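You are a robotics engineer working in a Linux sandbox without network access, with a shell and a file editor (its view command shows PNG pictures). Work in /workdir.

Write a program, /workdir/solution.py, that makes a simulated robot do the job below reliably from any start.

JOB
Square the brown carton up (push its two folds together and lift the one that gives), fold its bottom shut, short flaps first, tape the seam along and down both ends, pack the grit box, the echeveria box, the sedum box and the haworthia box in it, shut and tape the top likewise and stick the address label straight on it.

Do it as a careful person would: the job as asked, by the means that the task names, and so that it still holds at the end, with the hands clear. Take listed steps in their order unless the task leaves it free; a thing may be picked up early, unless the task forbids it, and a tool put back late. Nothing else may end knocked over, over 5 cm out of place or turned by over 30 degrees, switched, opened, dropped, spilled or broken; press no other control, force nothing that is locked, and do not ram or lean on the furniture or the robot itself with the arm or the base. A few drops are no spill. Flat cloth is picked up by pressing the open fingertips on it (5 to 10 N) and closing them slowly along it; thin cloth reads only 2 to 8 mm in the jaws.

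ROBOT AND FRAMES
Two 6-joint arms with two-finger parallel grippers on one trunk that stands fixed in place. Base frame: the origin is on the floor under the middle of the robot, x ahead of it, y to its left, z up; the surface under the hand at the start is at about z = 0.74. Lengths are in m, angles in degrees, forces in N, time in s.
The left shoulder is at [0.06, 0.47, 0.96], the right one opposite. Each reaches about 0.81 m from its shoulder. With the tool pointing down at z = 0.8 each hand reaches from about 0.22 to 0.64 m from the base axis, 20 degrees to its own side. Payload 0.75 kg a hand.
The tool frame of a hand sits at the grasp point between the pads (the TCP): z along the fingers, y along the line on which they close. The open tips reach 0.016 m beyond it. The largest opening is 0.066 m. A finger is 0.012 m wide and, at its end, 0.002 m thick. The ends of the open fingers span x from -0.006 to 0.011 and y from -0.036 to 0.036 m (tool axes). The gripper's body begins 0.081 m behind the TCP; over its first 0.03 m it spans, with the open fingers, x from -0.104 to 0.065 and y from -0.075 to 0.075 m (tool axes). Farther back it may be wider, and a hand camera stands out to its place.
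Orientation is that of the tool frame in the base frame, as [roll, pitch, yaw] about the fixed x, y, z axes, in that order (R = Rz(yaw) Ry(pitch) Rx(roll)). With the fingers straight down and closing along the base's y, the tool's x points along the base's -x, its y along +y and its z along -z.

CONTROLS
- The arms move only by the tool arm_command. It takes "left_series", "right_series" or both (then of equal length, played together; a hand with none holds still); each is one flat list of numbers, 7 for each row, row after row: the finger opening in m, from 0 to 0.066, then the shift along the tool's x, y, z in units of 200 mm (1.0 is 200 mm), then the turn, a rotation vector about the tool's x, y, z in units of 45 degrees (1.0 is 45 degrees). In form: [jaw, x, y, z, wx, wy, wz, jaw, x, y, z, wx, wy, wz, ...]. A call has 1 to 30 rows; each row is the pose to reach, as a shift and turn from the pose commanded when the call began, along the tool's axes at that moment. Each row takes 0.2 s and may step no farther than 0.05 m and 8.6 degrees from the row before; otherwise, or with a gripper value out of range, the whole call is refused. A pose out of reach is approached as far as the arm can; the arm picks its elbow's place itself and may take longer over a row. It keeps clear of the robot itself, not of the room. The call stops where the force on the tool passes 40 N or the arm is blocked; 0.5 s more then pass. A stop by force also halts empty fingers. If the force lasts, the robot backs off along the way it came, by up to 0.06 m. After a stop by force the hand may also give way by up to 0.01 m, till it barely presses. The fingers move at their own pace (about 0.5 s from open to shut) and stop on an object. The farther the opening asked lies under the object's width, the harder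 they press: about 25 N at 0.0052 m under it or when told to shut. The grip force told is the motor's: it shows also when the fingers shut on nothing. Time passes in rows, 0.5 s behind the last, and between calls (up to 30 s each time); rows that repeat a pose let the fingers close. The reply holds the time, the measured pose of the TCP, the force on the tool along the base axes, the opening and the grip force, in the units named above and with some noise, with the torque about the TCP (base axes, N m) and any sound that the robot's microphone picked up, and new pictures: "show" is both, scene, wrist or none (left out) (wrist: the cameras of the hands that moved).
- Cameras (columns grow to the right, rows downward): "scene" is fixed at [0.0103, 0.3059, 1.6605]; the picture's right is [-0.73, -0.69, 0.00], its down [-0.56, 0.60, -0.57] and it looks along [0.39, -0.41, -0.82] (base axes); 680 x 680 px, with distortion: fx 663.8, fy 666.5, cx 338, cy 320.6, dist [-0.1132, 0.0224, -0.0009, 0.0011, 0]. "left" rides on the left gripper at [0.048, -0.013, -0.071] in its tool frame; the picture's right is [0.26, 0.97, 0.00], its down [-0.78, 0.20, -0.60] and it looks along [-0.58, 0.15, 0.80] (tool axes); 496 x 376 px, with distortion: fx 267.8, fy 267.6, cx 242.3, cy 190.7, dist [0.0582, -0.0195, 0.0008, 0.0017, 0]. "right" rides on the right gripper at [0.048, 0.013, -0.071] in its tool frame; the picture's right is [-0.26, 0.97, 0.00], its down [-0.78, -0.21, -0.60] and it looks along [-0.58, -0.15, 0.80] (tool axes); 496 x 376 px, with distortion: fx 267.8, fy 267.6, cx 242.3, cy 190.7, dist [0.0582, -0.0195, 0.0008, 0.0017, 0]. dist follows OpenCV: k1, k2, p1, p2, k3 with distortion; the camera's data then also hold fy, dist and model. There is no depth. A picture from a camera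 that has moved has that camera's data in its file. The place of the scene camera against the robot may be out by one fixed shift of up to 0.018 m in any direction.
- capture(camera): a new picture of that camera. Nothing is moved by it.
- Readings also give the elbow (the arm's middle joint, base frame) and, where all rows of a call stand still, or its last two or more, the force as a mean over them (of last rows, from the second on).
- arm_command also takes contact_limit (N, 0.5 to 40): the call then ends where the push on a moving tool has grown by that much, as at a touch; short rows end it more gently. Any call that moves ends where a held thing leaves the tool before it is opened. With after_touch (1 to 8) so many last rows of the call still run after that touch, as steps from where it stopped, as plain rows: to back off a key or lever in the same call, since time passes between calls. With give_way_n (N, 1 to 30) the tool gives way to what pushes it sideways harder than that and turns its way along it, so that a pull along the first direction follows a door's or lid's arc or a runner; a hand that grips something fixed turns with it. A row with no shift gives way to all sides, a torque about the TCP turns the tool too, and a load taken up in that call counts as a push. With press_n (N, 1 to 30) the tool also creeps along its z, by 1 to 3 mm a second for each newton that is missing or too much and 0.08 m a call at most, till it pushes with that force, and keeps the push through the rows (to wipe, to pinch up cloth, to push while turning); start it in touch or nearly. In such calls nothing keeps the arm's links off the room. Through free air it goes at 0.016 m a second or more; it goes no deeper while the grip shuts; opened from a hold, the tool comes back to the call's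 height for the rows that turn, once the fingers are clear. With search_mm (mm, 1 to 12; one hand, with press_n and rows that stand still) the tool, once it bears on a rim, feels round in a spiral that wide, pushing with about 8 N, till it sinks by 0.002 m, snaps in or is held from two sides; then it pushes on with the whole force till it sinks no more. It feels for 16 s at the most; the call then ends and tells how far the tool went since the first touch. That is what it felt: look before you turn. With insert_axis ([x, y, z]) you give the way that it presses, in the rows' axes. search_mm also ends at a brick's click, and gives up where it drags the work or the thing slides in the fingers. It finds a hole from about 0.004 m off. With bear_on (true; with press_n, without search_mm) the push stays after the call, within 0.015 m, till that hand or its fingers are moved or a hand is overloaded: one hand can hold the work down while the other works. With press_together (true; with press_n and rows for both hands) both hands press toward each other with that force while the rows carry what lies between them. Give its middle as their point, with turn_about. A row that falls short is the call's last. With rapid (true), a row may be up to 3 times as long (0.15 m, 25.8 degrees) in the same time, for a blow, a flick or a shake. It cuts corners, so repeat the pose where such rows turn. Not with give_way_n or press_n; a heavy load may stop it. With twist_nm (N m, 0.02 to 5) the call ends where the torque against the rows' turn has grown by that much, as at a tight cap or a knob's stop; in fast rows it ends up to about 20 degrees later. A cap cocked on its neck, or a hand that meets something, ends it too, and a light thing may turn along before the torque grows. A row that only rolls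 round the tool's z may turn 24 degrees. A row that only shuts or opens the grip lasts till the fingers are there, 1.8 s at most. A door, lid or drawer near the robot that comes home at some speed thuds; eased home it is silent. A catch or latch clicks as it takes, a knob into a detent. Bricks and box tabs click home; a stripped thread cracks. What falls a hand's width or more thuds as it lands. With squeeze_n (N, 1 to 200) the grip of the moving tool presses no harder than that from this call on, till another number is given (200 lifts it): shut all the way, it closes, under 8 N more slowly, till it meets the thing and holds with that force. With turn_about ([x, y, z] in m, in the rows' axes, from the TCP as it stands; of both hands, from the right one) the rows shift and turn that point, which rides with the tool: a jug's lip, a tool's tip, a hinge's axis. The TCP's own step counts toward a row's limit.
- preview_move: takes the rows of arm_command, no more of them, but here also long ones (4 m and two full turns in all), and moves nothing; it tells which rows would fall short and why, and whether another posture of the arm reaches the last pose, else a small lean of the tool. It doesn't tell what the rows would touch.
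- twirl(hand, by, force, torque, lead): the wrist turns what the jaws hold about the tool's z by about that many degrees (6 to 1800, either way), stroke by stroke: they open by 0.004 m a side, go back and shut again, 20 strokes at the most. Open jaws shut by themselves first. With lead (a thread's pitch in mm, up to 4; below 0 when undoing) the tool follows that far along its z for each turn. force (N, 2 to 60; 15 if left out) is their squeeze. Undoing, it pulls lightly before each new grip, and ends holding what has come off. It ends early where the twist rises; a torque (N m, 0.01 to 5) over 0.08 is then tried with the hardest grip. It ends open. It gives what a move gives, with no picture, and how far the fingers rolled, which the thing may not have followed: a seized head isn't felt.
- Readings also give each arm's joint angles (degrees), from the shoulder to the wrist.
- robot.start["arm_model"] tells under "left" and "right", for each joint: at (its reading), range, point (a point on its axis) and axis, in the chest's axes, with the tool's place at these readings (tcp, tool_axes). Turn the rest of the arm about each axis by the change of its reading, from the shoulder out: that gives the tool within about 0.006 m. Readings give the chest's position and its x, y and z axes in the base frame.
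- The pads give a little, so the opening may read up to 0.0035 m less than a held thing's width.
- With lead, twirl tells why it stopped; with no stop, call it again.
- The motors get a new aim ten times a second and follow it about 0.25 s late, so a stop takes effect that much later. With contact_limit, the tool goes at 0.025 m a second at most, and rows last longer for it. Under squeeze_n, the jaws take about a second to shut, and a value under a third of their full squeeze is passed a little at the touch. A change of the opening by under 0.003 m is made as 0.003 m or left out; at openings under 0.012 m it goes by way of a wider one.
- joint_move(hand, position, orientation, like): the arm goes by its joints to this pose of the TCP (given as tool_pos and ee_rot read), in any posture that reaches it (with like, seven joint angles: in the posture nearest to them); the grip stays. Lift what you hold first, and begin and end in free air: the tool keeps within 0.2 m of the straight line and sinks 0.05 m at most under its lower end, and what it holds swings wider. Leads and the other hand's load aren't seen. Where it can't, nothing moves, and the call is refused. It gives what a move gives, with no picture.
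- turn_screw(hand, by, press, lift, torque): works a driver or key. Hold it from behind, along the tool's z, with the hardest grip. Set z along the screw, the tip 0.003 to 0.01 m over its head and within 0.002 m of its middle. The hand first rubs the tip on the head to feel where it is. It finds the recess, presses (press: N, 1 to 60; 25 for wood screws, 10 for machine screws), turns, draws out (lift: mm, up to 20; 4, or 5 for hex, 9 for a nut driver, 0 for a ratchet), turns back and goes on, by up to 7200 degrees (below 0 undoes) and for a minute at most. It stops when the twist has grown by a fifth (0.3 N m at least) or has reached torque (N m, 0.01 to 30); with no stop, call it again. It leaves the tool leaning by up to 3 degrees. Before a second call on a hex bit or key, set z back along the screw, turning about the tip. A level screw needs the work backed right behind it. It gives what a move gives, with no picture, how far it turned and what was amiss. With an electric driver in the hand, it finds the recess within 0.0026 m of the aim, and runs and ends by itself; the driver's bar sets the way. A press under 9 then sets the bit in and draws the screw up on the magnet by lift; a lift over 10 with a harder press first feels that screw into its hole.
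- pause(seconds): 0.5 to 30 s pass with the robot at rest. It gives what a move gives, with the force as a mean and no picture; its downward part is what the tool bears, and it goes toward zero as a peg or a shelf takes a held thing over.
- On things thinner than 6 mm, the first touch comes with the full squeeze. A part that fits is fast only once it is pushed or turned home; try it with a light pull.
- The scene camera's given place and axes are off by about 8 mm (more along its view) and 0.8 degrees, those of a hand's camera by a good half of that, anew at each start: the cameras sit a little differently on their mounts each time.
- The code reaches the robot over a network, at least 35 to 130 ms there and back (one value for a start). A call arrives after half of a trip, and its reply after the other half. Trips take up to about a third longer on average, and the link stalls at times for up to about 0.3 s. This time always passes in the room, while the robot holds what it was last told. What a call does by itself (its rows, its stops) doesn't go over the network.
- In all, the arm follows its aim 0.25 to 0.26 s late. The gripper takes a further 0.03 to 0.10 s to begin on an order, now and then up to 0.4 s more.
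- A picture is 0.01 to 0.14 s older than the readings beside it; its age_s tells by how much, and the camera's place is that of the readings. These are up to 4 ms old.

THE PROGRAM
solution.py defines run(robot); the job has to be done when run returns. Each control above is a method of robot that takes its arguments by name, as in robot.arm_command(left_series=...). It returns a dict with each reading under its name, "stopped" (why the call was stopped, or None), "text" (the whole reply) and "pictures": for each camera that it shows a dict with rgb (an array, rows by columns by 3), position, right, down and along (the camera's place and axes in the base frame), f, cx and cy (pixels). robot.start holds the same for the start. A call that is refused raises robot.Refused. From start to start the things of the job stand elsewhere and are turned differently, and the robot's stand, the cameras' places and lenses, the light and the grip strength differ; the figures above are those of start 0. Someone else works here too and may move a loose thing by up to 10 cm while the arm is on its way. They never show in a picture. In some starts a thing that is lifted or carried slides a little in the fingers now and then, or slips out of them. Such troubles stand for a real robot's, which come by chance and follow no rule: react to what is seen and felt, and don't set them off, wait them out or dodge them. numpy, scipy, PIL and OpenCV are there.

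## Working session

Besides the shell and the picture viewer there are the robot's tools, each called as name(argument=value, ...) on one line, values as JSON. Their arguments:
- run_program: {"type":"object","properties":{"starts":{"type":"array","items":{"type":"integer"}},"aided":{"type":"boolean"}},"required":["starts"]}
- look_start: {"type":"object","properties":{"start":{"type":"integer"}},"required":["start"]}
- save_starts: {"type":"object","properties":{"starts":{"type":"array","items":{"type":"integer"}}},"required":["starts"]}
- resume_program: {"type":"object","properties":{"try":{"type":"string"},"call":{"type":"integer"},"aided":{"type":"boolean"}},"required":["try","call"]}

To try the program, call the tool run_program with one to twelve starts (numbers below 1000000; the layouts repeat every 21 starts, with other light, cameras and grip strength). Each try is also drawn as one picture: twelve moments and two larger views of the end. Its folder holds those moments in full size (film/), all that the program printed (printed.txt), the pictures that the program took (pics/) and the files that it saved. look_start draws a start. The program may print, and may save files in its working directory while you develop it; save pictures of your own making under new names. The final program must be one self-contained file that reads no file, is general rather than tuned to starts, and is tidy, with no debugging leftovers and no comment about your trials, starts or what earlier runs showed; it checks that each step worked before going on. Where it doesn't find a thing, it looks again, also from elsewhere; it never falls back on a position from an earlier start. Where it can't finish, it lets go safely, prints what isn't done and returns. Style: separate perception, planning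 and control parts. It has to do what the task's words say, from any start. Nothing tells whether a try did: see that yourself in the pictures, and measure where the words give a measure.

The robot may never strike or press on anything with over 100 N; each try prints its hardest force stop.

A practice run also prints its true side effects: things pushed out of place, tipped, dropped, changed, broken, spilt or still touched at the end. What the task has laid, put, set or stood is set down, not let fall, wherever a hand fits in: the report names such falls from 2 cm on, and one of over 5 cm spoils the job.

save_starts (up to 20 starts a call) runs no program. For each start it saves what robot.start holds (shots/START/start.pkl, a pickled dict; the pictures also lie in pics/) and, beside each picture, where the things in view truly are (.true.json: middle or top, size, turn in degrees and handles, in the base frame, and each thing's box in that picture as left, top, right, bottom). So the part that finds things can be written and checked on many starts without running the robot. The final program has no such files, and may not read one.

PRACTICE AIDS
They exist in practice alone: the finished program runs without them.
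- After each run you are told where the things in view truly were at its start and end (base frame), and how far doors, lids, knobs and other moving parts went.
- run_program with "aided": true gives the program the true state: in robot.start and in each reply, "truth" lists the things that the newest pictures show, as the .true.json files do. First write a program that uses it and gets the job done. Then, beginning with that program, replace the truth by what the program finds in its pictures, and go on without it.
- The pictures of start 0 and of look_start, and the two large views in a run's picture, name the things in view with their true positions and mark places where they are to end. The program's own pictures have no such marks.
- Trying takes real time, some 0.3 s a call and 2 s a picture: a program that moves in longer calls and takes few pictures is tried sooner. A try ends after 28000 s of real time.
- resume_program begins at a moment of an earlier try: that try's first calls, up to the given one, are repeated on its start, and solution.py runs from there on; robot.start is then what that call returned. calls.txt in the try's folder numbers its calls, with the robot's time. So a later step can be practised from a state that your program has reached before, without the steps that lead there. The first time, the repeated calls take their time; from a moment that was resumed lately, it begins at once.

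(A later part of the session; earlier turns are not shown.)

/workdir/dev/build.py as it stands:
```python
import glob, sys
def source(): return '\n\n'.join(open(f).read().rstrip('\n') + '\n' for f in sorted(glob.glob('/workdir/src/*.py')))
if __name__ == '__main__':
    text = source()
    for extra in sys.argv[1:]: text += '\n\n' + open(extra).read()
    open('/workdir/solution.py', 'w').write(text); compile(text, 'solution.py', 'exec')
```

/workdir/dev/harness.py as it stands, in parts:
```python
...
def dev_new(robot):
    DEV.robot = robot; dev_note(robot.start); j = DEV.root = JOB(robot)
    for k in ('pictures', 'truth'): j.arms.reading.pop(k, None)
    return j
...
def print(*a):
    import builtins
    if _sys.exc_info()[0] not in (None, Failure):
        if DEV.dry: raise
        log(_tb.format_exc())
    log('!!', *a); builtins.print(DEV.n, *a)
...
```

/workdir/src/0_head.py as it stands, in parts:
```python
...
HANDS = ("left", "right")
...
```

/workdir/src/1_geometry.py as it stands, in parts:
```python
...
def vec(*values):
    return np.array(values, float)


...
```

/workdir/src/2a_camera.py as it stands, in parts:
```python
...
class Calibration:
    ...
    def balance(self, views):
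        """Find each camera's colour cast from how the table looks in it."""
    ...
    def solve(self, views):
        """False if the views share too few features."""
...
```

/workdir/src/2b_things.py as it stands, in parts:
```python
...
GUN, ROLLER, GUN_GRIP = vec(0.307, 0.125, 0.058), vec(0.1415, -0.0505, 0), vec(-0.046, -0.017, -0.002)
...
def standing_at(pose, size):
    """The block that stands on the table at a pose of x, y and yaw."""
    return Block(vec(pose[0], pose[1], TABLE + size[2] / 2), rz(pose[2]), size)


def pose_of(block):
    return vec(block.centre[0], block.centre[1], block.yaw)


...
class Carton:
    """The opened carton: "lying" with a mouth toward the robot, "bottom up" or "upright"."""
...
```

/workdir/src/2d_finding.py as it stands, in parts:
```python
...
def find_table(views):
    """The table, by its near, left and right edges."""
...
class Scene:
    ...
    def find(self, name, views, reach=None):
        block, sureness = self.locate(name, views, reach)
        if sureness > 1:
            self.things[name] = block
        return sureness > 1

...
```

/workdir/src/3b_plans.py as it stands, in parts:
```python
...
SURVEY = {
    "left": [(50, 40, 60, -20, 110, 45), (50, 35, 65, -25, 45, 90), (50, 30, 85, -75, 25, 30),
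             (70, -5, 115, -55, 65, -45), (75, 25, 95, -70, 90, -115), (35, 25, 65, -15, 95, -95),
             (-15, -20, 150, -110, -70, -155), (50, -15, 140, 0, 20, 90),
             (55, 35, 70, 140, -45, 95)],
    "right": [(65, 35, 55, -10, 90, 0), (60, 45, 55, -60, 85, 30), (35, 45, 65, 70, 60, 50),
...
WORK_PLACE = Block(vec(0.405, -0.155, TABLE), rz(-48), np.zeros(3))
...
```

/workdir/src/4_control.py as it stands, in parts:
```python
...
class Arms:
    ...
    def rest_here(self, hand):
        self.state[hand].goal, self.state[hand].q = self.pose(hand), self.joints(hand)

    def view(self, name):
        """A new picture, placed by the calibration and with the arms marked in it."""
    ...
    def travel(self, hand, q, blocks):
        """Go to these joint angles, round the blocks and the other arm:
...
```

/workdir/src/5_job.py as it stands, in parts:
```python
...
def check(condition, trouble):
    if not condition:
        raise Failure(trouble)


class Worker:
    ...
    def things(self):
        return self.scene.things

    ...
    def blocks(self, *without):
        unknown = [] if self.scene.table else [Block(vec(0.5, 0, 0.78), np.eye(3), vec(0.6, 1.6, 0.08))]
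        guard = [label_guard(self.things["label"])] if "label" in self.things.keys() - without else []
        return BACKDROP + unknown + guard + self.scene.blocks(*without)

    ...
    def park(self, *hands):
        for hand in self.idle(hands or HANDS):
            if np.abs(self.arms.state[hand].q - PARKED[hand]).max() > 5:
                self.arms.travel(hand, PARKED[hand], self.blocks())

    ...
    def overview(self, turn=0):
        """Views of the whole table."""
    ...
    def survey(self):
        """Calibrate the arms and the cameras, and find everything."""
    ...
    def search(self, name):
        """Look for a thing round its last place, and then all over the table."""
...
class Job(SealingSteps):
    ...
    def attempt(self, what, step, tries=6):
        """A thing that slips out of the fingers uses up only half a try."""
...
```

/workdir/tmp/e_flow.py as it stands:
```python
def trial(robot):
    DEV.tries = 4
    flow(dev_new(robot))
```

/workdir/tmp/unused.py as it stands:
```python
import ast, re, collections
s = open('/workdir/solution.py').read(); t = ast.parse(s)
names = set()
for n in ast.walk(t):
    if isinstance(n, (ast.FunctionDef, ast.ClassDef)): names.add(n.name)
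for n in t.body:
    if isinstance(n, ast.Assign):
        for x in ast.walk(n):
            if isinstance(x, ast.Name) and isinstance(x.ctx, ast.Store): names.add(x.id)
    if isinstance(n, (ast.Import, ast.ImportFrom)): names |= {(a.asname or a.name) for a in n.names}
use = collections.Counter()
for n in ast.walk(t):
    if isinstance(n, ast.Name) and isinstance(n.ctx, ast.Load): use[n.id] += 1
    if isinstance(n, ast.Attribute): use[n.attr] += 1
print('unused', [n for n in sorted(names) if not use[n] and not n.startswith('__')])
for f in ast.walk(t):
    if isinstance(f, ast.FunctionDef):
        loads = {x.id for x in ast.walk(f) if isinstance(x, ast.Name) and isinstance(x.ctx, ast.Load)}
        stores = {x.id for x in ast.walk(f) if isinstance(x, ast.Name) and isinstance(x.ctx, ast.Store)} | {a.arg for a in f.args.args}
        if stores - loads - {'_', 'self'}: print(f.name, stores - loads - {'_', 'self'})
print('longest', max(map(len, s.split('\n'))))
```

```bash
cd /workdir; cat > tmp/e.py <<'E'
def mini_survey(j):
    arms, scene, views, wide = j.arms, j.scene, [], []
    j.park()
    for hand in HANDS:
        for q in SURVEY[hand]:
            arms.travel(hand, vec(*q), j.blocks())
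            views.append(arms.view(hand)); wide.append(arms.view("scene"))
        j.park(hand)
    views += [max(wide, key=lambda view: view.free.mean())] + j.overview()
    check(arms.calibration.solve(views), "calib")
    arms.calibration.balance(views)
    for hand in HANDS: arms.rest_here(hand)
    scene.table = find_table(views)
    scene.carton = Carton("upright", pose_of(WORK_PLACE), flaps=vec(90, 90, 90, 90), taped=2)
    if not scene.find("gun", views): j.search("gun")
def trial(robot):
    j = dev_new(robot); DEV.watch = True
    if robot.start['time'] > 100:
        mini_survey(j)
        j.gun_home = standing_at(vec(0.518, -0.5, 10), GUN)
        print(j.attempt('leave', j.leave_gun, 2), j.flaws, j.gun_home is None)
    else:
        j.survey(); home = j.things['gun']; print(pose_of(home))
        homing = _G['homing_ways']; _G['homing_ways'] = lambda *a: iter(())
        j.gun_home = standing_at(pose_of(home) + vec(0.11, 0.0, 0), GUN)
        print(j.attempt('out', j.fetch_gun, 1), pose_of(j.things['gun']), j.gun_home is None)
        j.gun_home = home
        print(j.attempt('back', j.fetch_gun, 1), pose_of(j.things['gun']), j.gun_home is None)
        _G['homing_ways'] = homing
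        print(j.attempt('leave', j.leave_gun, 1), pose_of(j.things['gun']), j.flaws)
    j.park()
E
sed -n 68,84p src/2b_things.py; ./go 13 6
```

```text
@dataclass(frozen=True)
class Carton:
    """The opened carton: "lying" with a mouth toward the robot, "bottom up" or "upright"."""
    stance: str
    pose: np.ndarray                    # x, y and yaw of its middle
    skew: float = 0.0                   # how far its end walls are from square
    flaps: tuple = (0, 0, 0, 0)         # how far each flap round the mouth leans in
    least: tuple = (-3, -60, -3, -60)   # how little it can, as it is creased
    taped: int = 0                      # how often the gun has been run over these flaps

    @property
    def depth(self):
        return HEIGHT + (0.001 if self.stance == "upright" else FLAP)

    @cached_property
    def rim(self):
        """The middle of the mouth, with x along the long walls and z out of the mouth."""
154 [ 0.4668 -0.5601  9.6162]
214 True [ 0.4668 -0.5601  9.6162] False
218 True [ 0.4668 -0.5601  9.6162] True
218 True [ 0.4668 -0.5601  9.6162] ()
219 end at call 219 real 1 s
dry run ok, calls up to 219
```

run_program(starts=[13,3], aided=true)

```text
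start 13: the program ran to its end; ended at 212 s after 200 calls; force stops 0; side effects: none; picture: runs/105_start13/film.png
truly, at the start (base frame, m): brown carton middle [0.43, -0.155, 0.742], turned -90.0 degrees; grit box middle [0.615, -0.047, 0.756], turned 151.0 degrees; brown carton inside top [0.388, -0.155, 0.818], turned -90.0 degrees; echeveria box middle [0.28, 0.183, 0.76], turned 100.0 degrees; sedum box middle [0.469, 0.041, 0.76], turned 115.0 degrees; haworthia box middle [0.427, 0.211, 0.76], turned -160.0 degrees; address label middle [0.578, 0.07, 0.815], turned -90.0 degrees; brown carton left bottom flap middle [0.348, -0.12, 0.748], turned to 0.0 degrees (shut 90.0, open 0.0); brown carton front bottom flap middle [0.344, -0.155, 0.742], turned to 0.0 degrees (shut 90.0, open 0.0); brown carton left wall middle [0.43, -0.12, 0.748], turned to 2.0 degrees (shut 90.0, open 0.0); brown carton left top flap middle [0.512, -0.12, 0.748], turned to 0.0 degrees (shut 90.0, open 0.0); brown carton back bottom flap middle [0.344, -0.305, 0.751], turned to 0.0 degrees (shut 90.0, open 0.0); brown carton front top flap middle [0.516, -0.155, 0.742], turned to 0.0 degrees (shut 90.0, open 0.0); brown carton back wall middle [0.43, -0.305, 0.751], turned to 178.0 degrees (shut 90.0, open 0.0); brown carton right bottom flap middle [0.347, -0.34, 0.744], turned to -0.0 degrees (shut 90.0, open 0.0); brown carton right wall middle [0.43, -0.34, 0.744], turned to 2.0 degrees (shut 90.0, open 0.0)
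truly, at the end (base frame, m): grit box middle [0.615, -0.047, 0.756], turned 151.0 degrees; brown carton inside top [0.388, -0.155, 0.818], turned -90.0 degrees; echeveria box middle [0.28, 0.183, 0.76], turned 100.0 degrees; sedum box middle [0.469, 0.041, 0.76], turned 115.0 degrees; haworthia box middle [0.427, 0.211, 0.76], turned -160.0 degrees; address label middle [0.578, 0.07, 0.815], turned -90.0 degrees; red tape gun middle [0.471, -0.555, 0.769], turned 10.0 degrees; brown carton right wall middle [0.43, -0.34, 0.744], turned to 2.0 degrees (shut 90.0, open 0.0); brown carton back bottom flap middle [0.344, -0.305, 0.751], turned to 0.0 degrees (shut 90.0, open 0.0); brown carton back wall middle [0.43, -0.305, 0.751], turned to 178.0 degrees (shut 90.0, open 0.0); brown carton right top flap middle [0.512, -0.34, 0.744], turned to -0.0 degrees (shut 90.0, open 0.0); brown carton back top flap middle [0.516, -0.305, 0.751], turned to 0.0 degrees (shut 90.0, open 0.0)
truly, parts that move: brown carton left bottom flap turns from 90 (shut) to 0 (open) degrees: 0 at the start, 0 to 0 on the way, 0 at the end; brown carton front bottom flap turns from 90 (shut) to 0 (open) degrees: 0 at the start, 0 to 0 on the way, 0 at the end; brown carton left wall turns from 90 (shut) to 0 (open) degrees: 2 at the start, 2 to 2 on the way, 2 at the end; brown carton left top flap turns from 90 (shut) to 0 (open) degrees: 0 at the start, 0 to 0 on the way, 0 at the end; brown carton back bottom flap turns from 90 (shut) to 0 (open) degrees: 0 at the start, 0 to 0 on the way, 0 at the end; brown carton front top flap turns from 90 (shut) to 0 (open) degrees: 0 at the start, 0 to 0 on the way, 0 at the end; brown carton back wall turns from 90 (shut) to 0 (open) degrees: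 178 at the start, 178 to 178 on the way, 178 at the end; brown carton right bottom flap turns from 90 (shut) to 0 (open) degrees: -0 at the start, -0 to -0 on the way, -0 at the end
154 [ 0.4659 -0.5603 10.    ]
177 True [ 0.5739 -0.5633  9.    ] True
199 True [ 0.467  -0.5595 10.5   ] True
199 True [ 0.467  -0.5595 10.5   ] ()
200 end at call 200 real 293 s

start 3: the program ran to its end; ended at 210 s after 199 calls; force stops 0; side effects: none; picture: runs/105_start3/film.png
truly, at the start (base frame, m): brown carton middle [0.447, -0.096, 0.742], turned -65.0 degrees; grit box middle [0.429, 0.358, 0.756], turned 17.0 degrees; brown carton inside top [0.409, -0.114, 0.818], turned -65.0 degrees; echeveria box middle [0.357, 0.162, 0.76], turned -179.0 degrees; sedum box middle [0.387, 0.26, 0.76], turned -179.0 degrees; haworthia box middle [0.491, 0.144, 0.76], turned -26.0 degrees; address label middle [0.607, 0.055, 0.815], turned -91.0 degrees; brown carton left bottom flap middle [0.357, -0.099, 0.748], turned to 0.0 degrees (shut 90.0, open 0.0); brown carton left wall middle [0.432, -0.064, 0.748], turned to 2.0 degrees (shut 90.0, open 0.0); brown carton front bottom flap middle [0.369, -0.133, 0.742], turned to 0.0 degrees (shut 90.0, open 0.0); brown carton left top flap middle [0.506, -0.029, 0.748], turned to 0.0 degrees (shut 90.0, open 0.0); brown carton front top flap middle [0.525, -0.059, 0.742], turned to 0.0 degrees (shut 90.0, open 0.0); brown carton back bottom flap middle [0.433, -0.268, 0.751], turned to 0.0 degrees (shut 90.0, open 0.0); brown carton back wall middle [0.511, -0.231, 0.751], turned to 178.0 degrees (shut 90.0, open 0.0); brown carton back top flap middle [0.589, -0.194, 0.751], turned to 0.0 degrees (shut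 90.0, open 0.0); label feeder middle [0.64, 0.055, 0.777], turned -91.0 degrees
truly, at the end (base frame, m): grit box middle [0.429, 0.358, 0.756], turned 17.0 degrees; brown carton inside top [0.409, -0.114, 0.818], turned -65.0 degrees; echeveria box middle [0.357, 0.162, 0.76], turned -179.0 degrees; sedum box middle [0.387, 0.26, 0.76], turned -179.0 degrees; haworthia box middle [0.491, 0.144, 0.76], turned -26.0 degrees; address label middle [0.607, 0.055, 0.815], turned -91.0 degrees; red tape gun middle [0.503, -0.48, 0.769], turned 36.0 degrees; brown carton back bottom flap middle [0.433, -0.268, 0.751], turned to 0.0 degrees (shut 90.0, open 0.0)
truly, parts that move: brown carton left bottom flap turns from 90 (shut) to 0 (open) degrees: 0 at the start, 0 to 0 on the way, 0 at the end; brown carton left wall turns from 90 (shut) to 0 (open) degrees: 2 at the start, 2 to 2 on the way, 2 at the end; brown carton front bottom flap turns from 90 (shut) to 0 (open) degrees: 0 at the start, 0 to 0 on the way, 0 at the end; brown carton left top flap turns from 90 (shut) to 0 (open) degrees: 0 at the start, 0 to 0 on the way, 0 at the end; brown carton front top flap turns from 90 (shut) to 0 (open) degrees: 0 at the start, 0 to 0 on the way, 0 at the end; brown carton back bottom flap turns from 90 (shut) to 0 (open) degrees: 0 at the start, 0 to 0 on the way, 0 at the end; brown carton back wall turns from 90 (shut) to 0 (open) degrees: 178 at the start, 178 to 178 on the way, 178 at the end; brown carton back top flap turns from 90 (shut) to 0 (open) degrees: 0 at the start, 0 to 0 on the way, 0 at the end
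153 [ 0.5023 -0.4759 35.75  ]
176 True [ 0.6106 -0.4733 35.75  ] True
198 True [ 0.5038 -0.4763 36.5   ] True
198 True [ 0.5038 -0.4763 36.5   ] ()
199 end at call 199 real 279 s
```

resume_program(try="104_start110", call=879, aided=true)

```text
start 110: the program ran to its end; ended at 1477 s after 193 calls; force stops 0; side effects: none; picture: runs/106_start110/film.png
truly, at the start (base frame, m): brown carton middle [0.48, -0.105, 0.742], turned -90.0 degrees; grit box middle [0.529, 0.253, 0.756], turned 47.0 degrees; brown carton inside top [0.438, -0.105, 0.818], turned -90.0 degrees; echeveria box middle [0.355, 0.061, 0.76], turned -24.0 degrees; sedum box middle [0.396, 0.205, 0.76], turned 85.0 degrees; haworthia box middle [0.532, 0.089, 0.76], turned 101.0 degrees; address label middle [0.628, 0.12, 0.815], turned -90.0 degrees; brown carton back bottom flap middle [0.394, -0.255, 0.751], turned to 0.0 degrees (shut 90.0, open 0.0); brown carton front bottom flap middle [0.394, -0.105, 0.742], turned to 0.0 degrees (shut 90.0, open 0.0); brown carton left bottom flap middle [0.398, -0.07, 0.748], turned to 0.0 degrees (shut 90.0, open 0.0); brown carton back wall middle [0.48, -0.255, 0.751], turned to 178.0 degrees (shut 90.0, open 0.0); brown carton right bottom flap middle [0.397, -0.29, 0.744], turned to -0.0 degrees (shut 90.0, open 0.0); brown carton left wall middle [0.48, -0.07, 0.748], turned to 2.0 degrees (shut 90.0, open 0.0); brown carton right wall middle [0.48, -0.29, 0.744], turned to 2.0 degrees (shut 90.0, open 0.0); brown carton back top flap middle [0.566, -0.255, 0.751], turned to 0.0 degrees (shut 90.0, open 0.0); brown carton front top flap middle [0.566, -0.105, 0.742], turned to 0.0 degrees (shut 90.0, open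 0.0)
truly, at the end (base frame, m): address label middle [0.436, -0.124, 0.84], turned -136.0 degrees; red tape gun middle [0.525, -0.5, 0.769], turned 10.0 degrees; brown carton right top flap middle [0.468, -0.203, 0.834], turned to 89.9 degrees (shut 90.0, open 0.0); brown carton back top flap middle [0.386, -0.176, 0.838], turned to 90.2 degrees (shut 90.0, open 0.0); brown carton back wall middle [0.359, -0.203, 0.79], turned to 87.8 degrees (shut 90.0, open 0.0); brown carton right wall middle [0.494, -0.231, 0.79], turned to 92.2 degrees (shut 90.0, open 0.0)
truly, parts that move: brown carton back bottom flap turns from 90 (shut) to 0 (open) degrees: 0 at the start, -0.9 to 90.3 on the way, 90 at the end; brown carton front bottom flap turns from 90 (shut) to 0 (open) degrees: 0 at the start, -0.2 to 90.3 on the way, 90 at the end; brown carton left bottom flap turns from 90 (shut) to 0 (open) degrees: 0 at the start, 0 to 136.5 on the way, 89.7 at the end; brown carton back wall turns from 90 (shut) to 0 (open) degrees: 178 at the start, 45 to 178 on the way, 87.8 at the end; brown carton right bottom flap turns from 90 (shut) to 0 (open) degrees: -0 at the start, -0 to 130 on the way, 89.7 at the end; brown carton left wall turns from 90 (shut) to 0 (open) degrees: 2 at the start, 2 to 135 on the way, 92.2 at the end; brown carton right wall turns from 90 (shut) to 0 (open) degrees: 2 at the start, 2 to 135 on the way, 92.2 at the end; brown carton back top flap turns from 90 (shut) to 0 (open) degrees: 0 at the start, -73.4 to 90.3 on the way, 90.2 at the end
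192 True () True
193 end at call 193 real 244 s
```

View /workdir/runs/106_start110/film.png

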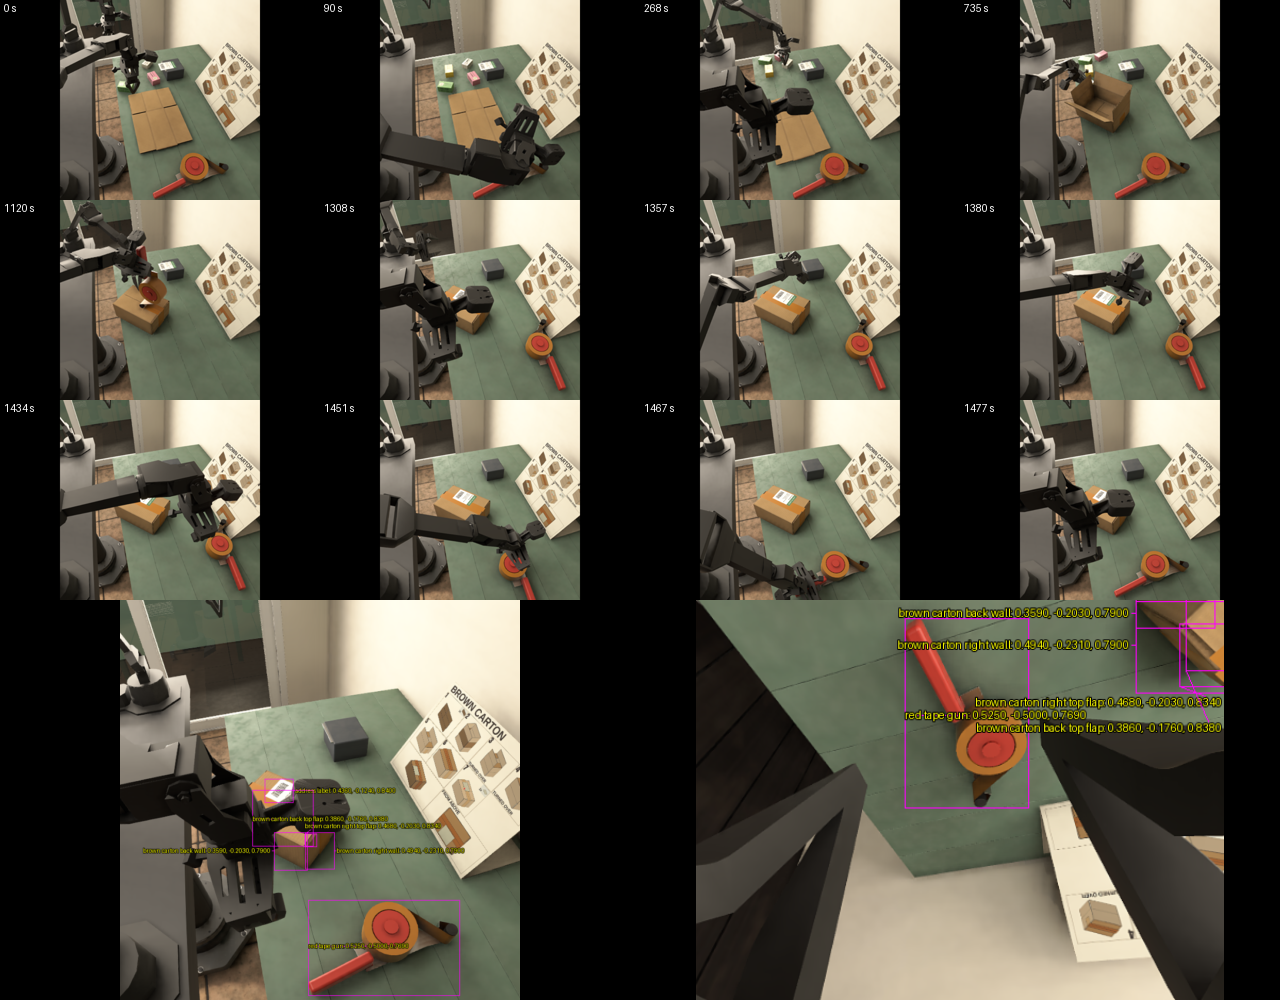

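```bash
cd /workdir; grep -n "find_gun\|fetch_gun\|let_go\|MOVED\|!!" runs/106_start110/log.txt | cut -c1-170 | tail -30; cp tmp/e_flow.py tmp/e.py; ./go 13 3; python3 dev/build.py; python3 tmp/unused.py; awk '{ if (length($0) > m) m = length($0) } END { print m, NR }' solution.py; diff old/solution_104.py solution.py
```

```text
1:149    find_gun [702 -471] 83.5 up 1.00 0.00 sure 1.72 true [[0.701, -0.47, 0.769], 83.0, 0] 2.7s
3:154    find_gun [701 -471] 83.8 up 1.00 0.00 sure 1.84 true [[0.701, -0.47, 0.769], 83.0, 0] 0.2s
5:160 fetch_gun R e[1 0 7] F[2 1 2] w0 | [416 -152 790] -45 Z[-0.0 0.0 1.0] btf=90 ftf=90 ltf=90? lw=92? rtf=90
6:162 fetch_gun R e[1 0 5] F[2 0 2] w0 | [416 -152 790] -45 Z[-0.0 0.0 1.0] btf=90 ftf=90 ltf=90? lw=92? rtf=90
7:163    MOVED red tape gun [0.701, -0.47, 0.769] 83.0 -> [0.563, -0.516, 0.769] 86.0 tilt 0 since 162 hand 0.13
8:164 fetch_gun R e[1 4 1] F[7 1 8] w0 | [416 -152 790] -45 Z[-0.0 0.0 1.0] btf=90 ftf=90 ltf=90 lw=92? rtf=90
9:166 let_go R e[0 4 1] F[6 1 7] w0 | [416 -152 790] -45 Z[-0.0 0.0 1.0] btf=90 ftf=90 ltf=90 lw=92? rtf=90
10:168 let_go R e[-3 -1 -2] F[0 0 -3] w0 | [416 -152 790] -45 Z[-0.0 0.0 1.0] btf=90 ftf=90 ltf=90 lw=92? rtf=90
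11:173    find_gun [560 -520] 87.2 up 1.00 0.00 sure 1.72 true [[0.559, -0.517, 0.769], 87.0, 0] 0.2s
13:178 fetch_gun R e[0 -3 1] F[-2 2 1] w45 | [416 -152 790] -45 Z[-0.0 0.0 1.0] btf=90 ftf=90 ltf=90? lw=92? rtf=90
14:180 fetch_gun R e[0 -3 1] F[4 -3 4] w22 | [416 -152 790] -45 Z[-0.0 0.0 1.0] btf=90? ftf=90? ltf=90? lw=92? rtf=90
15:181    MOVED red tape gun [0.561, -0.518, 0.769] 88.0 -> [0.525, -0.5, 0.769] 10.0 tilt 0 since 180 hand 0.10
16:182 fetch_gun R e[3 -3 2] F[4 -2 0] w22 | [416 -152 790] -45 Z[-0.0 0.0 1.0] btf=90 ftf=90 ltf=90 lw=92? rtf=90
17:184 let_go R e[1 -2 0] F[3 -2 -3] w45 | [416 -152 790] -45 Z[-0.0 0.0 1.0] btf=90 ftf=90 ltf=90 lw=92? rtf=90
18:186 let_go R e[-1 2 -2] F[-1 1 -3] w45 | [416 -152 790] -45 Z[-0.0 0.0 1.0] btf=90 ftf=90 ltf=90 lw=92? rtf=90
19:192    find_gun [525 -501] 11.0 up 1.00 0.00 sure 1.61 true [[0.525, -0.5, 0.769], 10.0, 0] 0.2s
21:192 !! True () True
22:193 !! end at call 193 real 244 s
866 ALL DONE
866 end at call 866 real 27 s
dry run ok, calls up to 866
unused ['run']
longest 111
111 3047
1596a1597,1614
> def dragging_ways(gun, home):
>     """Ways for the shut fingers to press on the hub of a lying gun, and to draw it nearer to its home."""
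>     hub = gun.at(*GUN_HUB.mean(0))
>     shift = home.at(*GUN_HUB.mean(0)) - hub
>     if norm(shift) > 0.04:
>         behind = hub - 0.025 * unit(shift)
>         for part, turn, lean in itertools.product((1, 0.5), (0, -30, 30), (15, 30, 45)):
>             R = aim(heading(hub - SHOULDER["right"]) + turn, lean)
>             yield [touch_goal(behind + along * shift + rise * UP, UP, R, force) for along, rise, force
>                    in ((0, 0.06, 0), (0, 0.008, 0), (0, 0, 10), (part, 0, 10), (part, 0.06, 0))]
> 
> 
> def fetching_ways(gun, home, table):
>     if lies_flat(gun):
>         return itertools.chain(homing_ways(gun, home), dragging_ways(gun, home))
>     return tipping_ways(gun, table)
> 
> 
2852c2870
<         for last in (False, False, False, True):
---
>         for moves_left in (4, 3, 2, 1, 0):
2855,2858c2873,2878
<             ways = homing_ways(gun, self.gun_home) if lies_flat(gun) else tipping_ways(gun, self.scene.table)
<             way = next((way for way in ways if merit("right", way, room) > 0.3), None)
<             at_home = lies_flat(gun) and is_near(pose_of(gun), pose_of(self.gun_home), 0.03, 15)
<             if last or way is None or at_home:
---
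>             if lies_flat(gun) and is_near(pose_of(gun), pose_of(self.gun_home), 0.03, 15):
>                 self.gun_home = None
>                 return
>             way = next((way for way in fetching_ways(gun, self.gun_home, self.scene.table)
>                         if merit("right", way, room) > 0.3), None)
>             if way is None or not moves_left:
2866c2886,2890
<         self.gun_home = None
---
> 
>     def leave_gun(self):
>         self.fetch_gun()
>         if self.gun_home:
>             self.flaws += ("put the tape gun back",)
2979c3003
<                 ("see the tape gun home", self.fetch_gun),
---
>                 ("leave the tape gun at its place", self.leave_gun),
```

```bash
cd /workdir; cp solution.py old/solution_107.py; cp -r src old/src_107; grep -c "DEV\|truth" solution.py
```

```text
0
```

look_start(start=0)

```text
time: 0.0
left_tool_pos: [0.3587, 0.2142, 1.0514]
left_ee_rot: [179.3, -1.0, 179.8]
left_force: [-1.3, 0.9, -0.1]
left_moment: [0.03, 0.02, 0.02]
left_grip_width: 0.0659
left_grasp_force: 0.1
left_joint angles: [40.5, 7.4, 0.0, 82.4, 0.1, 91.5, 40.2]
left_elbow: [0.1341, 0.407, 1.2498]
right_tool_pos: [0.3217, -0.1459, 1.018]
right_ee_rot: [-179.1, -0.6, -179.8]
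right_force: [-0.1, -0.5, 0.3]
right_moment: [0.02, 0.0, 0.01]
right_grip_width: 0.0659
right_grasp_force: 0.0
right_joint angles: [51.1, 12.1, 0.0, 82.3, 0.0, 86.7, 50.9]
right_elbow: [0.136, -0.3759, 1.241]
chest position: [0.0002, -0.0, 0.9601]
chest axes: [[1.0, -0.0004, 0.0], [0.0004, 1.0, 0.0], [0.0, 0.0, 1.0]]
pictures: runs/107_start0/pics/000_scene.png, runs/107_start0/pics/000_right.png, runs/107_start0/pics/000_left.png
```

run_program(starts=[103,104,106,108,109,111])

```text
start 103: the program ran to its end; ended at 1253 s after 805 calls; force stops 0; side effects: none; picture: runs/108_start103/film.png
truly, at the start (base frame, m): brown carton middle [0.48, -0.155, 0.742], turned -90.0 degrees; grit box middle [0.416, 0.211, 0.756], turned -53.0 degrees; brown carton inside top [0.438, -0.155, 0.818], turned -90.0 degrees; echeveria box middle [0.547, 0.202, 0.76], turned -17.0 degrees; sedum box middle [0.357, 0.067, 0.76], turned -28.0 degrees; haworthia box middle [0.499, 0.05, 0.76], turned 24.0 degrees; address label middle [0.628, 0.07, 0.815], turned -90.0 degrees; brown carton front bottom flap middle [0.394, -0.155, 0.742], turned to 0.0 degrees (shut 90.0, open 0.0); brown carton left bottom flap middle [0.398, -0.12, 0.748], turned to 0.0 degrees (shut 90.0, open 0.0); brown carton back bottom flap middle [0.394, -0.305, 0.751], turned to 0.0 degrees (shut 90.0, open 0.0); brown carton left wall middle [0.48, -0.12, 0.748], turned to 2.0 degrees (shut 90.0, open 0.0); brown carton back wall middle [0.48, -0.305, 0.751], turned to 178.0 degrees (shut 90.0, open 0.0); brown carton left top flap middle [0.562, -0.12, 0.748], turned to 0.0 degrees (shut 90.0, open 0.0); brown carton front top flap middle [0.566, -0.155, 0.742],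 turned to 0.0 degrees (shut 90.0, open 0.0); brown carton back top flap middle [0.566, -0.305, 0.751], turned to 0.0 degrees (shut 90.0, open 0.0); red tape gun middle [0.519, -0.556, 0.769], turned 10.0 degrees
truly, at the end (base frame, m): brown carton middle [0.479, -0.102, 0.79], turned -45.0 degrees; address label middle [0.445, -0.128, 0.84], turned -135.0 degrees; red tape gun middle [0.532, -0.562, 0.769], turned 13.0 degrees; brown carton back top flap middle [0.393, -0.179, 0.838], turned to 90.2 degrees (shut 90.0, open 0.0); brown carton right top flap middle [0.475, -0.205, 0.834], turned to 90.0 degrees (shut 90.0, open 0.0); brown carton back wall middle [0.366, -0.206, 0.79], turned to 87.9 degrees (shut 90.0, open 0.0); brown carton right wall middle [0.501, -0.234, 0.79], turned to 92.1 degrees (shut 90.0, open 0.0)
truly, parts that move: brown carton front bottom flap turns from 90 (shut) to 0 (open) degrees: 0 at the start, -1.4 to 90.3 on the way, 90 at the end; brown carton left bottom flap turns from 90 (shut) to 0 (open) degrees: 0 at the start, 0 to 134.9 on the way, 89.7 at the end; brown carton back bottom flap turns from 90 (shut) to 0 (open) degrees: 0 at the start, -2.2 to 90.3 on the way, 90 at the end; brown carton left wall turns from 90 (shut) to 0 (open) degrees: 2 at the start, 2 to 135 on the way, 92.1 at the end; brown carton back wall turns from 90 (shut) to 0 (open) degrees: 178 at the start, 45 to 178 on the way, 87.9 at the end; brown carton left top flap turns from 90 (shut) to 0 (open) degrees: 0 at the start, 0 to 126.9 on the way, 90 at the end; brown carton front top flap turns from 90 (shut) to 0 (open) degrees: 0 at the start, -50.5 to 90.3 on the way, 90.3 at the end; brown carton back top flap turns from 90 (shut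) to 0 (open) degrees: 0 at the start, -75.3 to 90.3 on the way, 90.2 at the end
The job is done.

start 104: the program ran to its end; ended at 1373 s after 925 calls; force stops 0; side effects: none; picture: runs/108_start104/film.png
truly, at the start (base frame, m): brown carton middle [0.466, -0.143, 0.742], turned -99.0 degrees; grit box middle [0.532, 0.084, 0.756], turned -17.0 degrees; brown carton inside top [0.425, -0.137, 0.818], turned -99.0 degrees; echeveria box middle [0.348, 0.098, 0.76], turned -79.0 degrees; sedum box middle [0.541, 0.26, 0.76], turned -112.0 degrees; haworthia box middle [0.361, 0.239, 0.76], turned 69.0 degrees; address label middle [0.628, 0.12, 0.815], turned -90.0 degrees; brown carton left bottom flap middle [0.391, -0.096, 0.748], turned to 0.0 degrees (shut 90.0, open 0.0); brown carton front bottom flap middle [0.381, -0.13, 0.742], turned to 0.0 degrees (shut 90.0, open 0.0); brown carton left wall middle [0.472, -0.109, 0.748], turned to 2.0 degrees (shut 90.0, open 0.0); brown carton back bottom flap middle [0.357, -0.278, 0.751], turned to 0.0 degrees (shut 90.0, open 0.0); brown carton back wall middle [0.442, -0.291, 0.751], turned to 178.0 degrees (shut 90.0, open 0.0); brown carton right bottom flap middle [0.355, -0.313, 0.744], turned to -0.0 degrees (shut 90.0, open 0.0); brown carton left top flap middle [0.553, -0.122, 0.748], turned to 0.0 degrees (shut 90.0, open 0.0); brown carton front top flap middle [0.552, -0.157, 0.742], turned to 0.0 degrees (shut 90.0, open 0.0); brown carton right wall middle [0.437, -0.326, 0.744], turned to 2.0 degrees (shut 90.0, open 0.0)
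truly, at the end (base frame, m): brown carton middle [0.463, -0.098, 0.79], turned -43.0 degrees; address label middle [0.43, -0.125, 0.84], turned -134.0 degrees; red tape gun middle [0.534, -0.509, 0.769], turned 11.0 degrees; brown carton back top flap middle [0.38, -0.178, 0.838], turned to 90.2 degrees (shut 90.0, open 0.0); brown carton right top flap middle [0.463, -0.201, 0.834], turned to 90.0 degrees (shut 90.0, open 0.0); brown carton back wall middle [0.354, -0.206, 0.79], turned to 87.8 degrees (shut 90.0, open 0.0); brown carton right wall middle [0.49, -0.229, 0.79], turned to 92.2 degrees (shut 90.0, open 0.0)
truly, parts that move: brown carton left bottom flap turns from 90 (shut) to 0 (open) degrees: 0 at the start, 0 to 134.1 on the way, 89.7 at the end; brown carton front bottom flap turns from 90 (shut) to 0 (open) degrees: 0 at the start, -1.1 to 90.3 on the way, 90 at the end; brown carton left wall turns from 90 (shut) to 0 (open) degrees: 2 at the start, 2 to 135 on the way, 92.2 at the end; brown carton back bottom flap turns from 90 (shut) to 0 (open) degrees: 0 at the start, -2.2 to 90.3 on the way, 90 at the end; brown carton back wall turns from 90 (shut) to 0 (open) degrees: 178 at the start, 45 to 178 on the way, 87.8 at the end; brown carton right bottom flap turns from 90 (shut) to 0 (open) degrees: -0 at the start, -0.1 to 129.2 on the way, 89.7 at the end; brown carton left top flap turns from 90 (shut) to 0 (open) degrees: 0 at the start, 0 to 126.9 on the way, 90 at the end; brown carton front top flap turns from 90 (shut) to 0 (open) degrees: 0 at the start, -50.2 to 90.3 on the way, 90.3 at the end
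Could not square the carton up: a move was stopped: stopped in row 6 (left hand): the held thing left the tool; the commanded pose is now the measured one.
The job is done.

start 106: the program ran to its end; ended at 1253 s after 823 calls; force stops 0; side effects: none; picture: runs/108_start106/film.png
truly, at the start (base frame, m): brown carton middle [0.404, -0.047, 0.742], turned -82.0 degrees; grit box middle [0.575, 0.207, 0.756], turned -11.0 degrees; brown carton inside top [0.362, -0.053, 0.818], turned -82.0 degrees; echeveria box middle [0.364, 0.138, 0.76], turned 8.0 degrees; sedum box middle [0.445, 0.26, 0.76], turned -9.0 degrees; haworthia box middle [0.516, 0.12, 0.76], turned -7.0 degrees; address label middle [0.642, 0.065, 0.815], turned -70.0 degrees; brown carton left bottom flap middle [0.317, -0.024, 0.748], turned to 0.0 degrees (shut 90.0, open 0.0); brown carton front bottom flap middle [0.319, -0.059, 0.742], turned to 0.0 degrees (shut 90.0, open 0.0); brown carton left wall middle [0.399, -0.012, 0.748], turned to 2.0 degrees (shut 90.0, open 0.0); brown carton left top flap middle [0.481, 0.0, 0.748], turned to 0.0 degrees (shut 90.0, open 0.0); brown carton back bottom flap middle [0.34, -0.207, 0.751], turned to 0.0 degrees (shut 90.0, open 0.0); brown carton back wall middle [0.425, -0.195, 0.751], turned to 178.0 degrees (shut 90.0, open 0.0); brown carton front top flap middle [0.489, -0.034, 0.742], turned to 0.0 degrees (shut 90.0, open 0.0); brown carton back top flap middle [0.511, -0.183, 0.751], turned to 0.0 degrees (shut 90.0, open 0.0); label feeder middle [0.673, 0.076, 0.777], turned -70.0 degrees
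truly, at the end (base frame, m): brown carton middle [0.471, -0.107, 0.79], turned -44.0 degrees; address label middle [0.438, -0.136, 0.84], turned -133.0 degrees; brown carton back top flap middle [0.386, -0.186, 0.838], turned to 90.2 degrees (shut 90.0, open 0.0); brown carton right top flap middle [0.469, -0.211, 0.834], turned to 89.9 degrees (shut 90.0, open 0.0); brown carton back wall middle [0.36, -0.214, 0.79], turned to 87.9 degrees (shut 90.0, open 0.0); red tape gun middle [0.582, -0.493, 0.769], turned 4.0 degrees; brown carton right wall middle [0.495, -0.238, 0.79], turned to 92.1 degrees (shut 90.0, open 0.0)
truly, parts that move: brown carton left bottom flap turns from 90 (shut) to 0 (open) degrees: 0 at the start, 0 to 129.4 on the way, 89.7 at the end; brown carton front bottom flap turns from 90 (shut) to 0 (open) degrees: 0 at the start, -1 to 90.3 on the way, 90 at the end; brown carton left wall turns from 90 (shut) to 0 (open) degrees: 2 at the start, 2 to 135 on the way, 92.1 at the end; brown carton left top flap turns from 90 (shut) to 0 (open) degrees: 0 at the start, 0 to 126.9 on the way, 89.9 at the end; brown carton back bottom flap turns from 90 (shut) to 0 (open) degrees: 0 at the start, 0 to 90.3 on the way, 90 at the end; brown carton back wall turns from 90 (shut) to 0 (open) degrees: 178 at the start, 45 to 178 on the way, 87.9 at the end; brown carton front top flap turns from 90 (shut) to 0 (open) degrees: 0 at the start, -39.8 to 90 on the way, 90 at the end; brown carton back top flap turns from 90 (shut) to 0 (open) degrees: 0 at the start, -71.5 to 90.3 on the way, 90.2 at the end
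The job is done.

start 108: the program ran to its end; ended at 1324 s after 870 calls; force stops 0; side effects: none; picture: runs/108_start108/film.png
truly, at the start (base frame, m): brown carton middle [0.447, -0.096, 0.742], turned -65.0 degrees; grit box middle [0.429, 0.358, 0.756], turned 18.0 degrees; brown carton inside top [0.409, -0.114, 0.818], turned -65.0 degrees; echeveria box middle [0.357, 0.162, 0.76], turned -179.0 degrees; sedum box middle [0.387, 0.26, 0.76], turned -179.0 degrees; haworthia box middle [0.491, 0.144, 0.76], turned -26.0 degrees; address label middle [0.607, 0.055, 0.815], turned -91.0 degrees; brown carton left bottom flap middle [0.357, -0.099, 0.748], turned to 0.0 degrees (shut 90.0, open 0.0); brown carton front bottom flap middle [0.369, -0.133, 0.742], turned to 0.0 degrees (shut 90.0, open 0.0); brown carton left wall middle [0.432, -0.064, 0.748], turned to 2.0 degrees (shut 90.0, open 0.0); brown carton left top flap middle [0.506, -0.028, 0.748], turned to 0.0 degrees (shut 90.0, open 0.0); brown carton back bottom flap middle [0.433, -0.268, 0.751], turned to 0.0 degrees (shut 90.0, open 0.0); brown carton front top flap middle [0.525, -0.059, 0.742], turned to 0.0 degrees (shut 90.0, open 0.0); brown carton back wall middle [0.511, -0.231, 0.751], turned to 178.0 degrees (shut 90.0, open 0.0); brown carton right bottom flap middle [0.452, -0.298, 0.744], turned to -0.0 degrees (shut 90.0, open 0.0); brown carton right wall middle [0.526, -0.263, 0.744], turned to 2.0 degrees (shut 90.0, open 0.0)
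truly, at the end (base frame, m): brown carton middle [0.467, -0.105, 0.79], turned -45.0 degrees; address label middle [0.434, -0.132, 0.84], turned -135.0 degrees; red tape gun middle [0.511, -0.477, 0.769], turned 36.0 degrees; brown carton right top flap middle [0.464, -0.209, 0.834], turned to 90.0 degrees (shut 90.0, open 0.0); brown carton back top flap middle [0.382, -0.183, 0.838], turned to 90.2 degrees (shut 90.0, open 0.0); brown carton back wall middle [0.355, -0.21, 0.79], turned to 87.9 degrees (shut 90.0, open 0.0); brown carton right wall middle [0.49, -0.237, 0.79], turned to 92.1 degrees (shut 90.0, open 0.0)
truly, parts that move: brown carton left bottom flap turns from 90 (shut) to 0 (open) degrees: 0 at the start, 0 to 134.2 on the way, 89.7 at the end; brown carton front bottom flap turns from 90 (shut) to 0 (open) degrees: 0 at the start, -1.4 to 90.3 on the way, 90 at the end; brown carton left wall turns from 90 (shut) to 0 (open) degrees: 2 at the start, 2 to 135 on the way, 92.1 at the end; brown carton left top flap turns from 90 (shut) to 0 (open) degrees: 0 at the start, 0 to 127 on the way, 90 at the end; brown carton back bottom flap turns from 90 (shut) to 0 (open) degrees: 0 at the start, -3.2 to 90.3 on the way, 90 at the end; brown carton front top flap turns from 90 (shut) to 0 (open) degrees: 0 at the start, -43.3 to 90.3 on the way, 90.3 at the end; brown carton back wall turns from 90 (shut) to 0 (open) degrees: 178 at the start, 45 to 178 on the way, 87.9 at the end; brown carton right bottom flap turns from 90 (shut) to 0 (open) degrees: -0 at the start, -0.1 to 132.1 on the way, 89.7 at the end
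The job is done.

start 109: the program ran to its end; ended at 1233 s after 810 calls; force stops 0; side effects: none; picture: runs/108_start109/film.png
truly, at the start (base frame, m): grit box middle [0.435, 0.209, 0.756], turned -75.0 degrees; brown carton inside top [0.468, -0.146, 0.818], turned -107.0 degrees; echeveria box middle [0.396, 0.076, 0.76], turned -23.0 degrees; sedum box middle [0.498, 0.057, 0.76], turned 88.0 degrees; haworthia box middle [0.548, 0.278, 0.76], turned 41.0 degrees; address label middle [0.611, 0.143, 0.815], turned -92.0 degrees; brown carton front bottom flap middle [0.425, -0.133, 0.742], turned to 0.0 degrees (shut 90.0, open 0.0); brown carton left bottom flap middle [0.439, -0.101, 0.748], turned to 0.0 degrees (shut 90.0, open 0.0); brown carton back bottom flap middle [0.382, -0.277, 0.751], turned to 0.0 degrees (shut 90.0, open 0.0); brown carton left wall middle [0.518, -0.124, 0.748], turned to 2.0 degrees (shut 90.0, open 0.0); brown carton right bottom flap middle [0.376, -0.311, 0.744], turned to -0.0 degrees (shut 90.0, open 0.0); brown carton back wall middle [0.465, -0.301, 0.751], turned to 178.0 degrees (shut 90.0, open 0.0); brown carton right wall middle [0.455, -0.335, 0.744], turned to 2.0 degrees (shut 90.0, open 0.0); brown carton left top flap middle [0.597, -0.148, 0.748], turned to 0.0 degrees (shut 90.0, open 0.0); brown carton front top flap middle [0.591, -0.183, 0.742], turned to 0.0 degrees (shut 90.0, open 0.0); brown carton back top flap middle [0.548, -0.326, 0.751], turned to 0.0 degrees (shut 90.0, open 0.0)
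truly, at the end (base frame, m): brown carton middle [0.474, -0.119, 0.79], turned -44.0 degrees; address label middle [0.446, -0.149, 0.84], turned -136.0 degrees; brown carton back top flap middle [0.39, -0.198, 0.838], turned to 90.2 degrees (shut 90.0, open 0.0); brown carton right top flap middle [0.473, -0.222, 0.834], turned to 90.0 degrees (shut 90.0, open 0.0); red tape gun middle [0.56, -0.527, 0.769], turned -2.0 degrees; brown carton back wall middle [0.363, -0.225, 0.79], turned to 87.9 degrees (shut 90.0, open 0.0); brown carton right wall middle [0.499, -0.25, 0.79], turned to 92.1 degrees (shut 90.0, open 0.0); brown carton front top flap middle [0.448, -0.146, 0.838], turned to 90.3 degrees (shut 90.0, open 0.0)
truly, parts that move: brown carton front bottom flap turns from 90 (shut) to 0 (open) degrees: 0 at the start, -2.7 to 90.3 on the way, 90 at the end; brown carton left bottom flap turns from 90 (shut) to 0 (open) degrees: 0 at the start, 0 to 131.7 on the way, 89.7 at the end; brown carton back bottom flap turns from 90 (shut) to 0 (open) degrees: 0 at the start, -2.8 to 90.3 on the way, 90 at the end; brown carton left wall turns from 90 (shut) to 0 (open) degrees: 2 at the start, 2 to 135 on the way, 92.1 at the end; brown carton right bottom flap turns from 90 (shut) to 0 (open) degrees: -0 at the start, -0 to 126 on the way, 89.7 at the end; brown carton back wall turns from 90 (shut) to 0 (open) degrees: 178 at the start, 45 to 178 on the way, 87.9 at the end; brown carton right wall turns from 90 (shut) to 0 (open) degrees: 2 at the start, 2 to 135 on the way, 92.1 at the end; brown carton left top flap turns from 90 (shut) to 0 (open) degrees: 0 at the start, 0 to 126.9 on the way, 90 at the end
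The job is done.

start 111: the program ran to its end; ended at 1324 s after 869 calls; force stops 0; side effects: none; picture: runs/108_start111/film.png
truly, at the start (base frame, m): grit box middle [0.582, 0.191, 0.756], turned -86.0 degrees; brown carton inside top [0.444, -0.128, 0.818], turned -104.0 degrees; echeveria box middle [0.369, 0.156, 0.76], turned -20.0 degrees; sedum box middle [0.471, 0.264, 0.76], turned 117.0 degrees; haworthia box middle [0.503, 0.052, 0.76], turned 179.0 degrees; address label middle [0.662, 0.095, 0.815], turned -79.0 degrees; brown carton left bottom flap middle [0.414, -0.084, 0.748], turned to 0.0 degrees (shut 90.0, open 0.0); brown carton front bottom flap middle [0.401, -0.118, 0.742], turned to 0.0 degrees (shut 90.0, open 0.0); brown carton left wall middle [0.494, -0.104, 0.748], turned to 2.0 degrees (shut 90.0, open 0.0); brown carton back bottom flap middle [0.365, -0.263, 0.751], turned to 0.0 degrees (shut 90.0, open 0.0); brown carton right bottom flap middle [0.361, -0.298, 0.744], turned to -0.0 degrees (shut 90.0, open 0.0); brown carton back wall middle [0.449, -0.284, 0.751], turned to 178.0 degrees (shut 90.0, open 0.0); brown carton left top flap middle [0.574, -0.124, 0.748], turned to 0.0 degrees (shut 90.0, open 0.0); brown carton front top flap middle [0.569, -0.159, 0.742], turned to 0.0 degrees (shut 90.0, open 0.0); brown carton right wall middle [0.441, -0.318, 0.744], turned to 2.0 degrees (shut 90.0, open 0.0); brown carton back top flap middle [0.533, -0.305, 0.751], turned to 0.0 degrees (shut 90.0, open 0.0)
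truly, at the end (base frame, m): brown carton middle [0.462, -0.115, 0.79], turned -47.0 degrees; address label middle [0.43, -0.14, 0.84], turned -140.0 degrees; brown carton right top flap middle [0.456, -0.218, 0.834], turned to 89.9 degrees (shut 90.0, open 0.0); brown carton back top flap middle [0.374, -0.19, 0.838], turned to 90.2 degrees (shut 90.0, open 0.0); red tape gun middle [0.561, -0.524, 0.769], turned 3.0 degrees; brown carton back wall middle [0.346, -0.216, 0.79], turned to 87.9 degrees (shut 90.0, open 0.0); brown carton right wall middle [0.481, -0.247, 0.79], turned to 92.1 degrees (shut 90.0, open 0.0); brown carton front top flap middle [0.434, -0.141, 0.838], turned to 90.1 degrees (shut 90.0, open 0.0)
truly, parts that move: brown carton left bottom flap turns from 90 (shut) to 0 (open) degrees: 0 at the start, 0 to 131.7 on the way, 89.7 at the end; brown carton front bottom flap turns from 90 (shut) to 0 (open) degrees: 0 at the start, -2.8 to 90.3 on the way, 90 at the end; brown carton left wall turns from 90 (shut) to 0 (open) degrees: 2 at the start, 2 to 135 on the way, 92.1 at the end; brown carton back bottom flap turns from 90 (shut) to 0 (open) degrees: 0 at the start, -4.2 to 90.3 on the way, 90 at the end; brown carton right bottom flap turns from 90 (shut) to 0 (open) degrees: -0 at the start, -0.1 to 131.8 on the way, 89.7 at the end; brown carton back wall turns from 90 (shut) to 0 (open) degrees: 178 at the start, 45 to 178 on the way, 87.9 at the end; brown carton left top flap turns from 90 (shut) to 0 (open) degrees: 0 at the start, 0 to 126.9 on the way, 89.9 at the end; brown carton front top flap turns from 90 (shut) to 0 (open) degrees: 0 at the start, -47.6 to 90.1 on the way, 90.1 at the end
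The job is done.
```

```bash
cd /workdir; cmp solution.py old/solution_107.py && cmp solution.py runs/108_start103/solution.py && echo same; ./py tmp/proof.py 108 103 104 106 108 109 111
```

```text
same
103 [353, 416, 737, 797]
104 [427, 488, 852, 913]
106 [350, 428, 754, 814]
108 [481, 860]
109 [359, 422, 744, 803]
111 [416, 479, 798, 859]
```

look_start(start=0)

```text
time: 0.0
left_tool_pos: [0.3587, 0.2142, 1.0514]
left_ee_rot: [179.3, -1.0, 179.8]
left_force: [-1.3, 0.9, -0.1]
left_moment: [0.03, 0.02, 0.02]
left_grip_width: 0.0659
left_grasp_force: 0.1
left_joint angles: [40.5, 7.4, 0.0, 82.4, 0.1, 91.5, 40.2]
left_elbow: [0.1341, 0.407, 1.2498]
right_tool_pos: [0.3217, -0.1459, 1.018]
right_ee_rot: [-179.1, -0.6, -179.8]
right_force: [-0.1, -0.5, 0.3]
right_moment: [0.02, 0.0, 0.01]
right_grip_width: 0.0659
right_grasp_force: 0.0
right_joint angles: [51.1, 12.1, 0.0, 82.3, 0.0, 86.7, 50.9]
right_elbow: [0.136, -0.3759, 1.241]
chest position: [0.0002, -0.0, 0.9601]
chest axes: [[1.0, -0.0004, 0.0], [0.0004, 1.0, 0.0], [0.0, 0.0, 1.0]]
pictures: runs/109_start0/pics/000_scene.png, runs/109_start0/pics/000_right.png, runs/109_start0/pics/000_left.png
```

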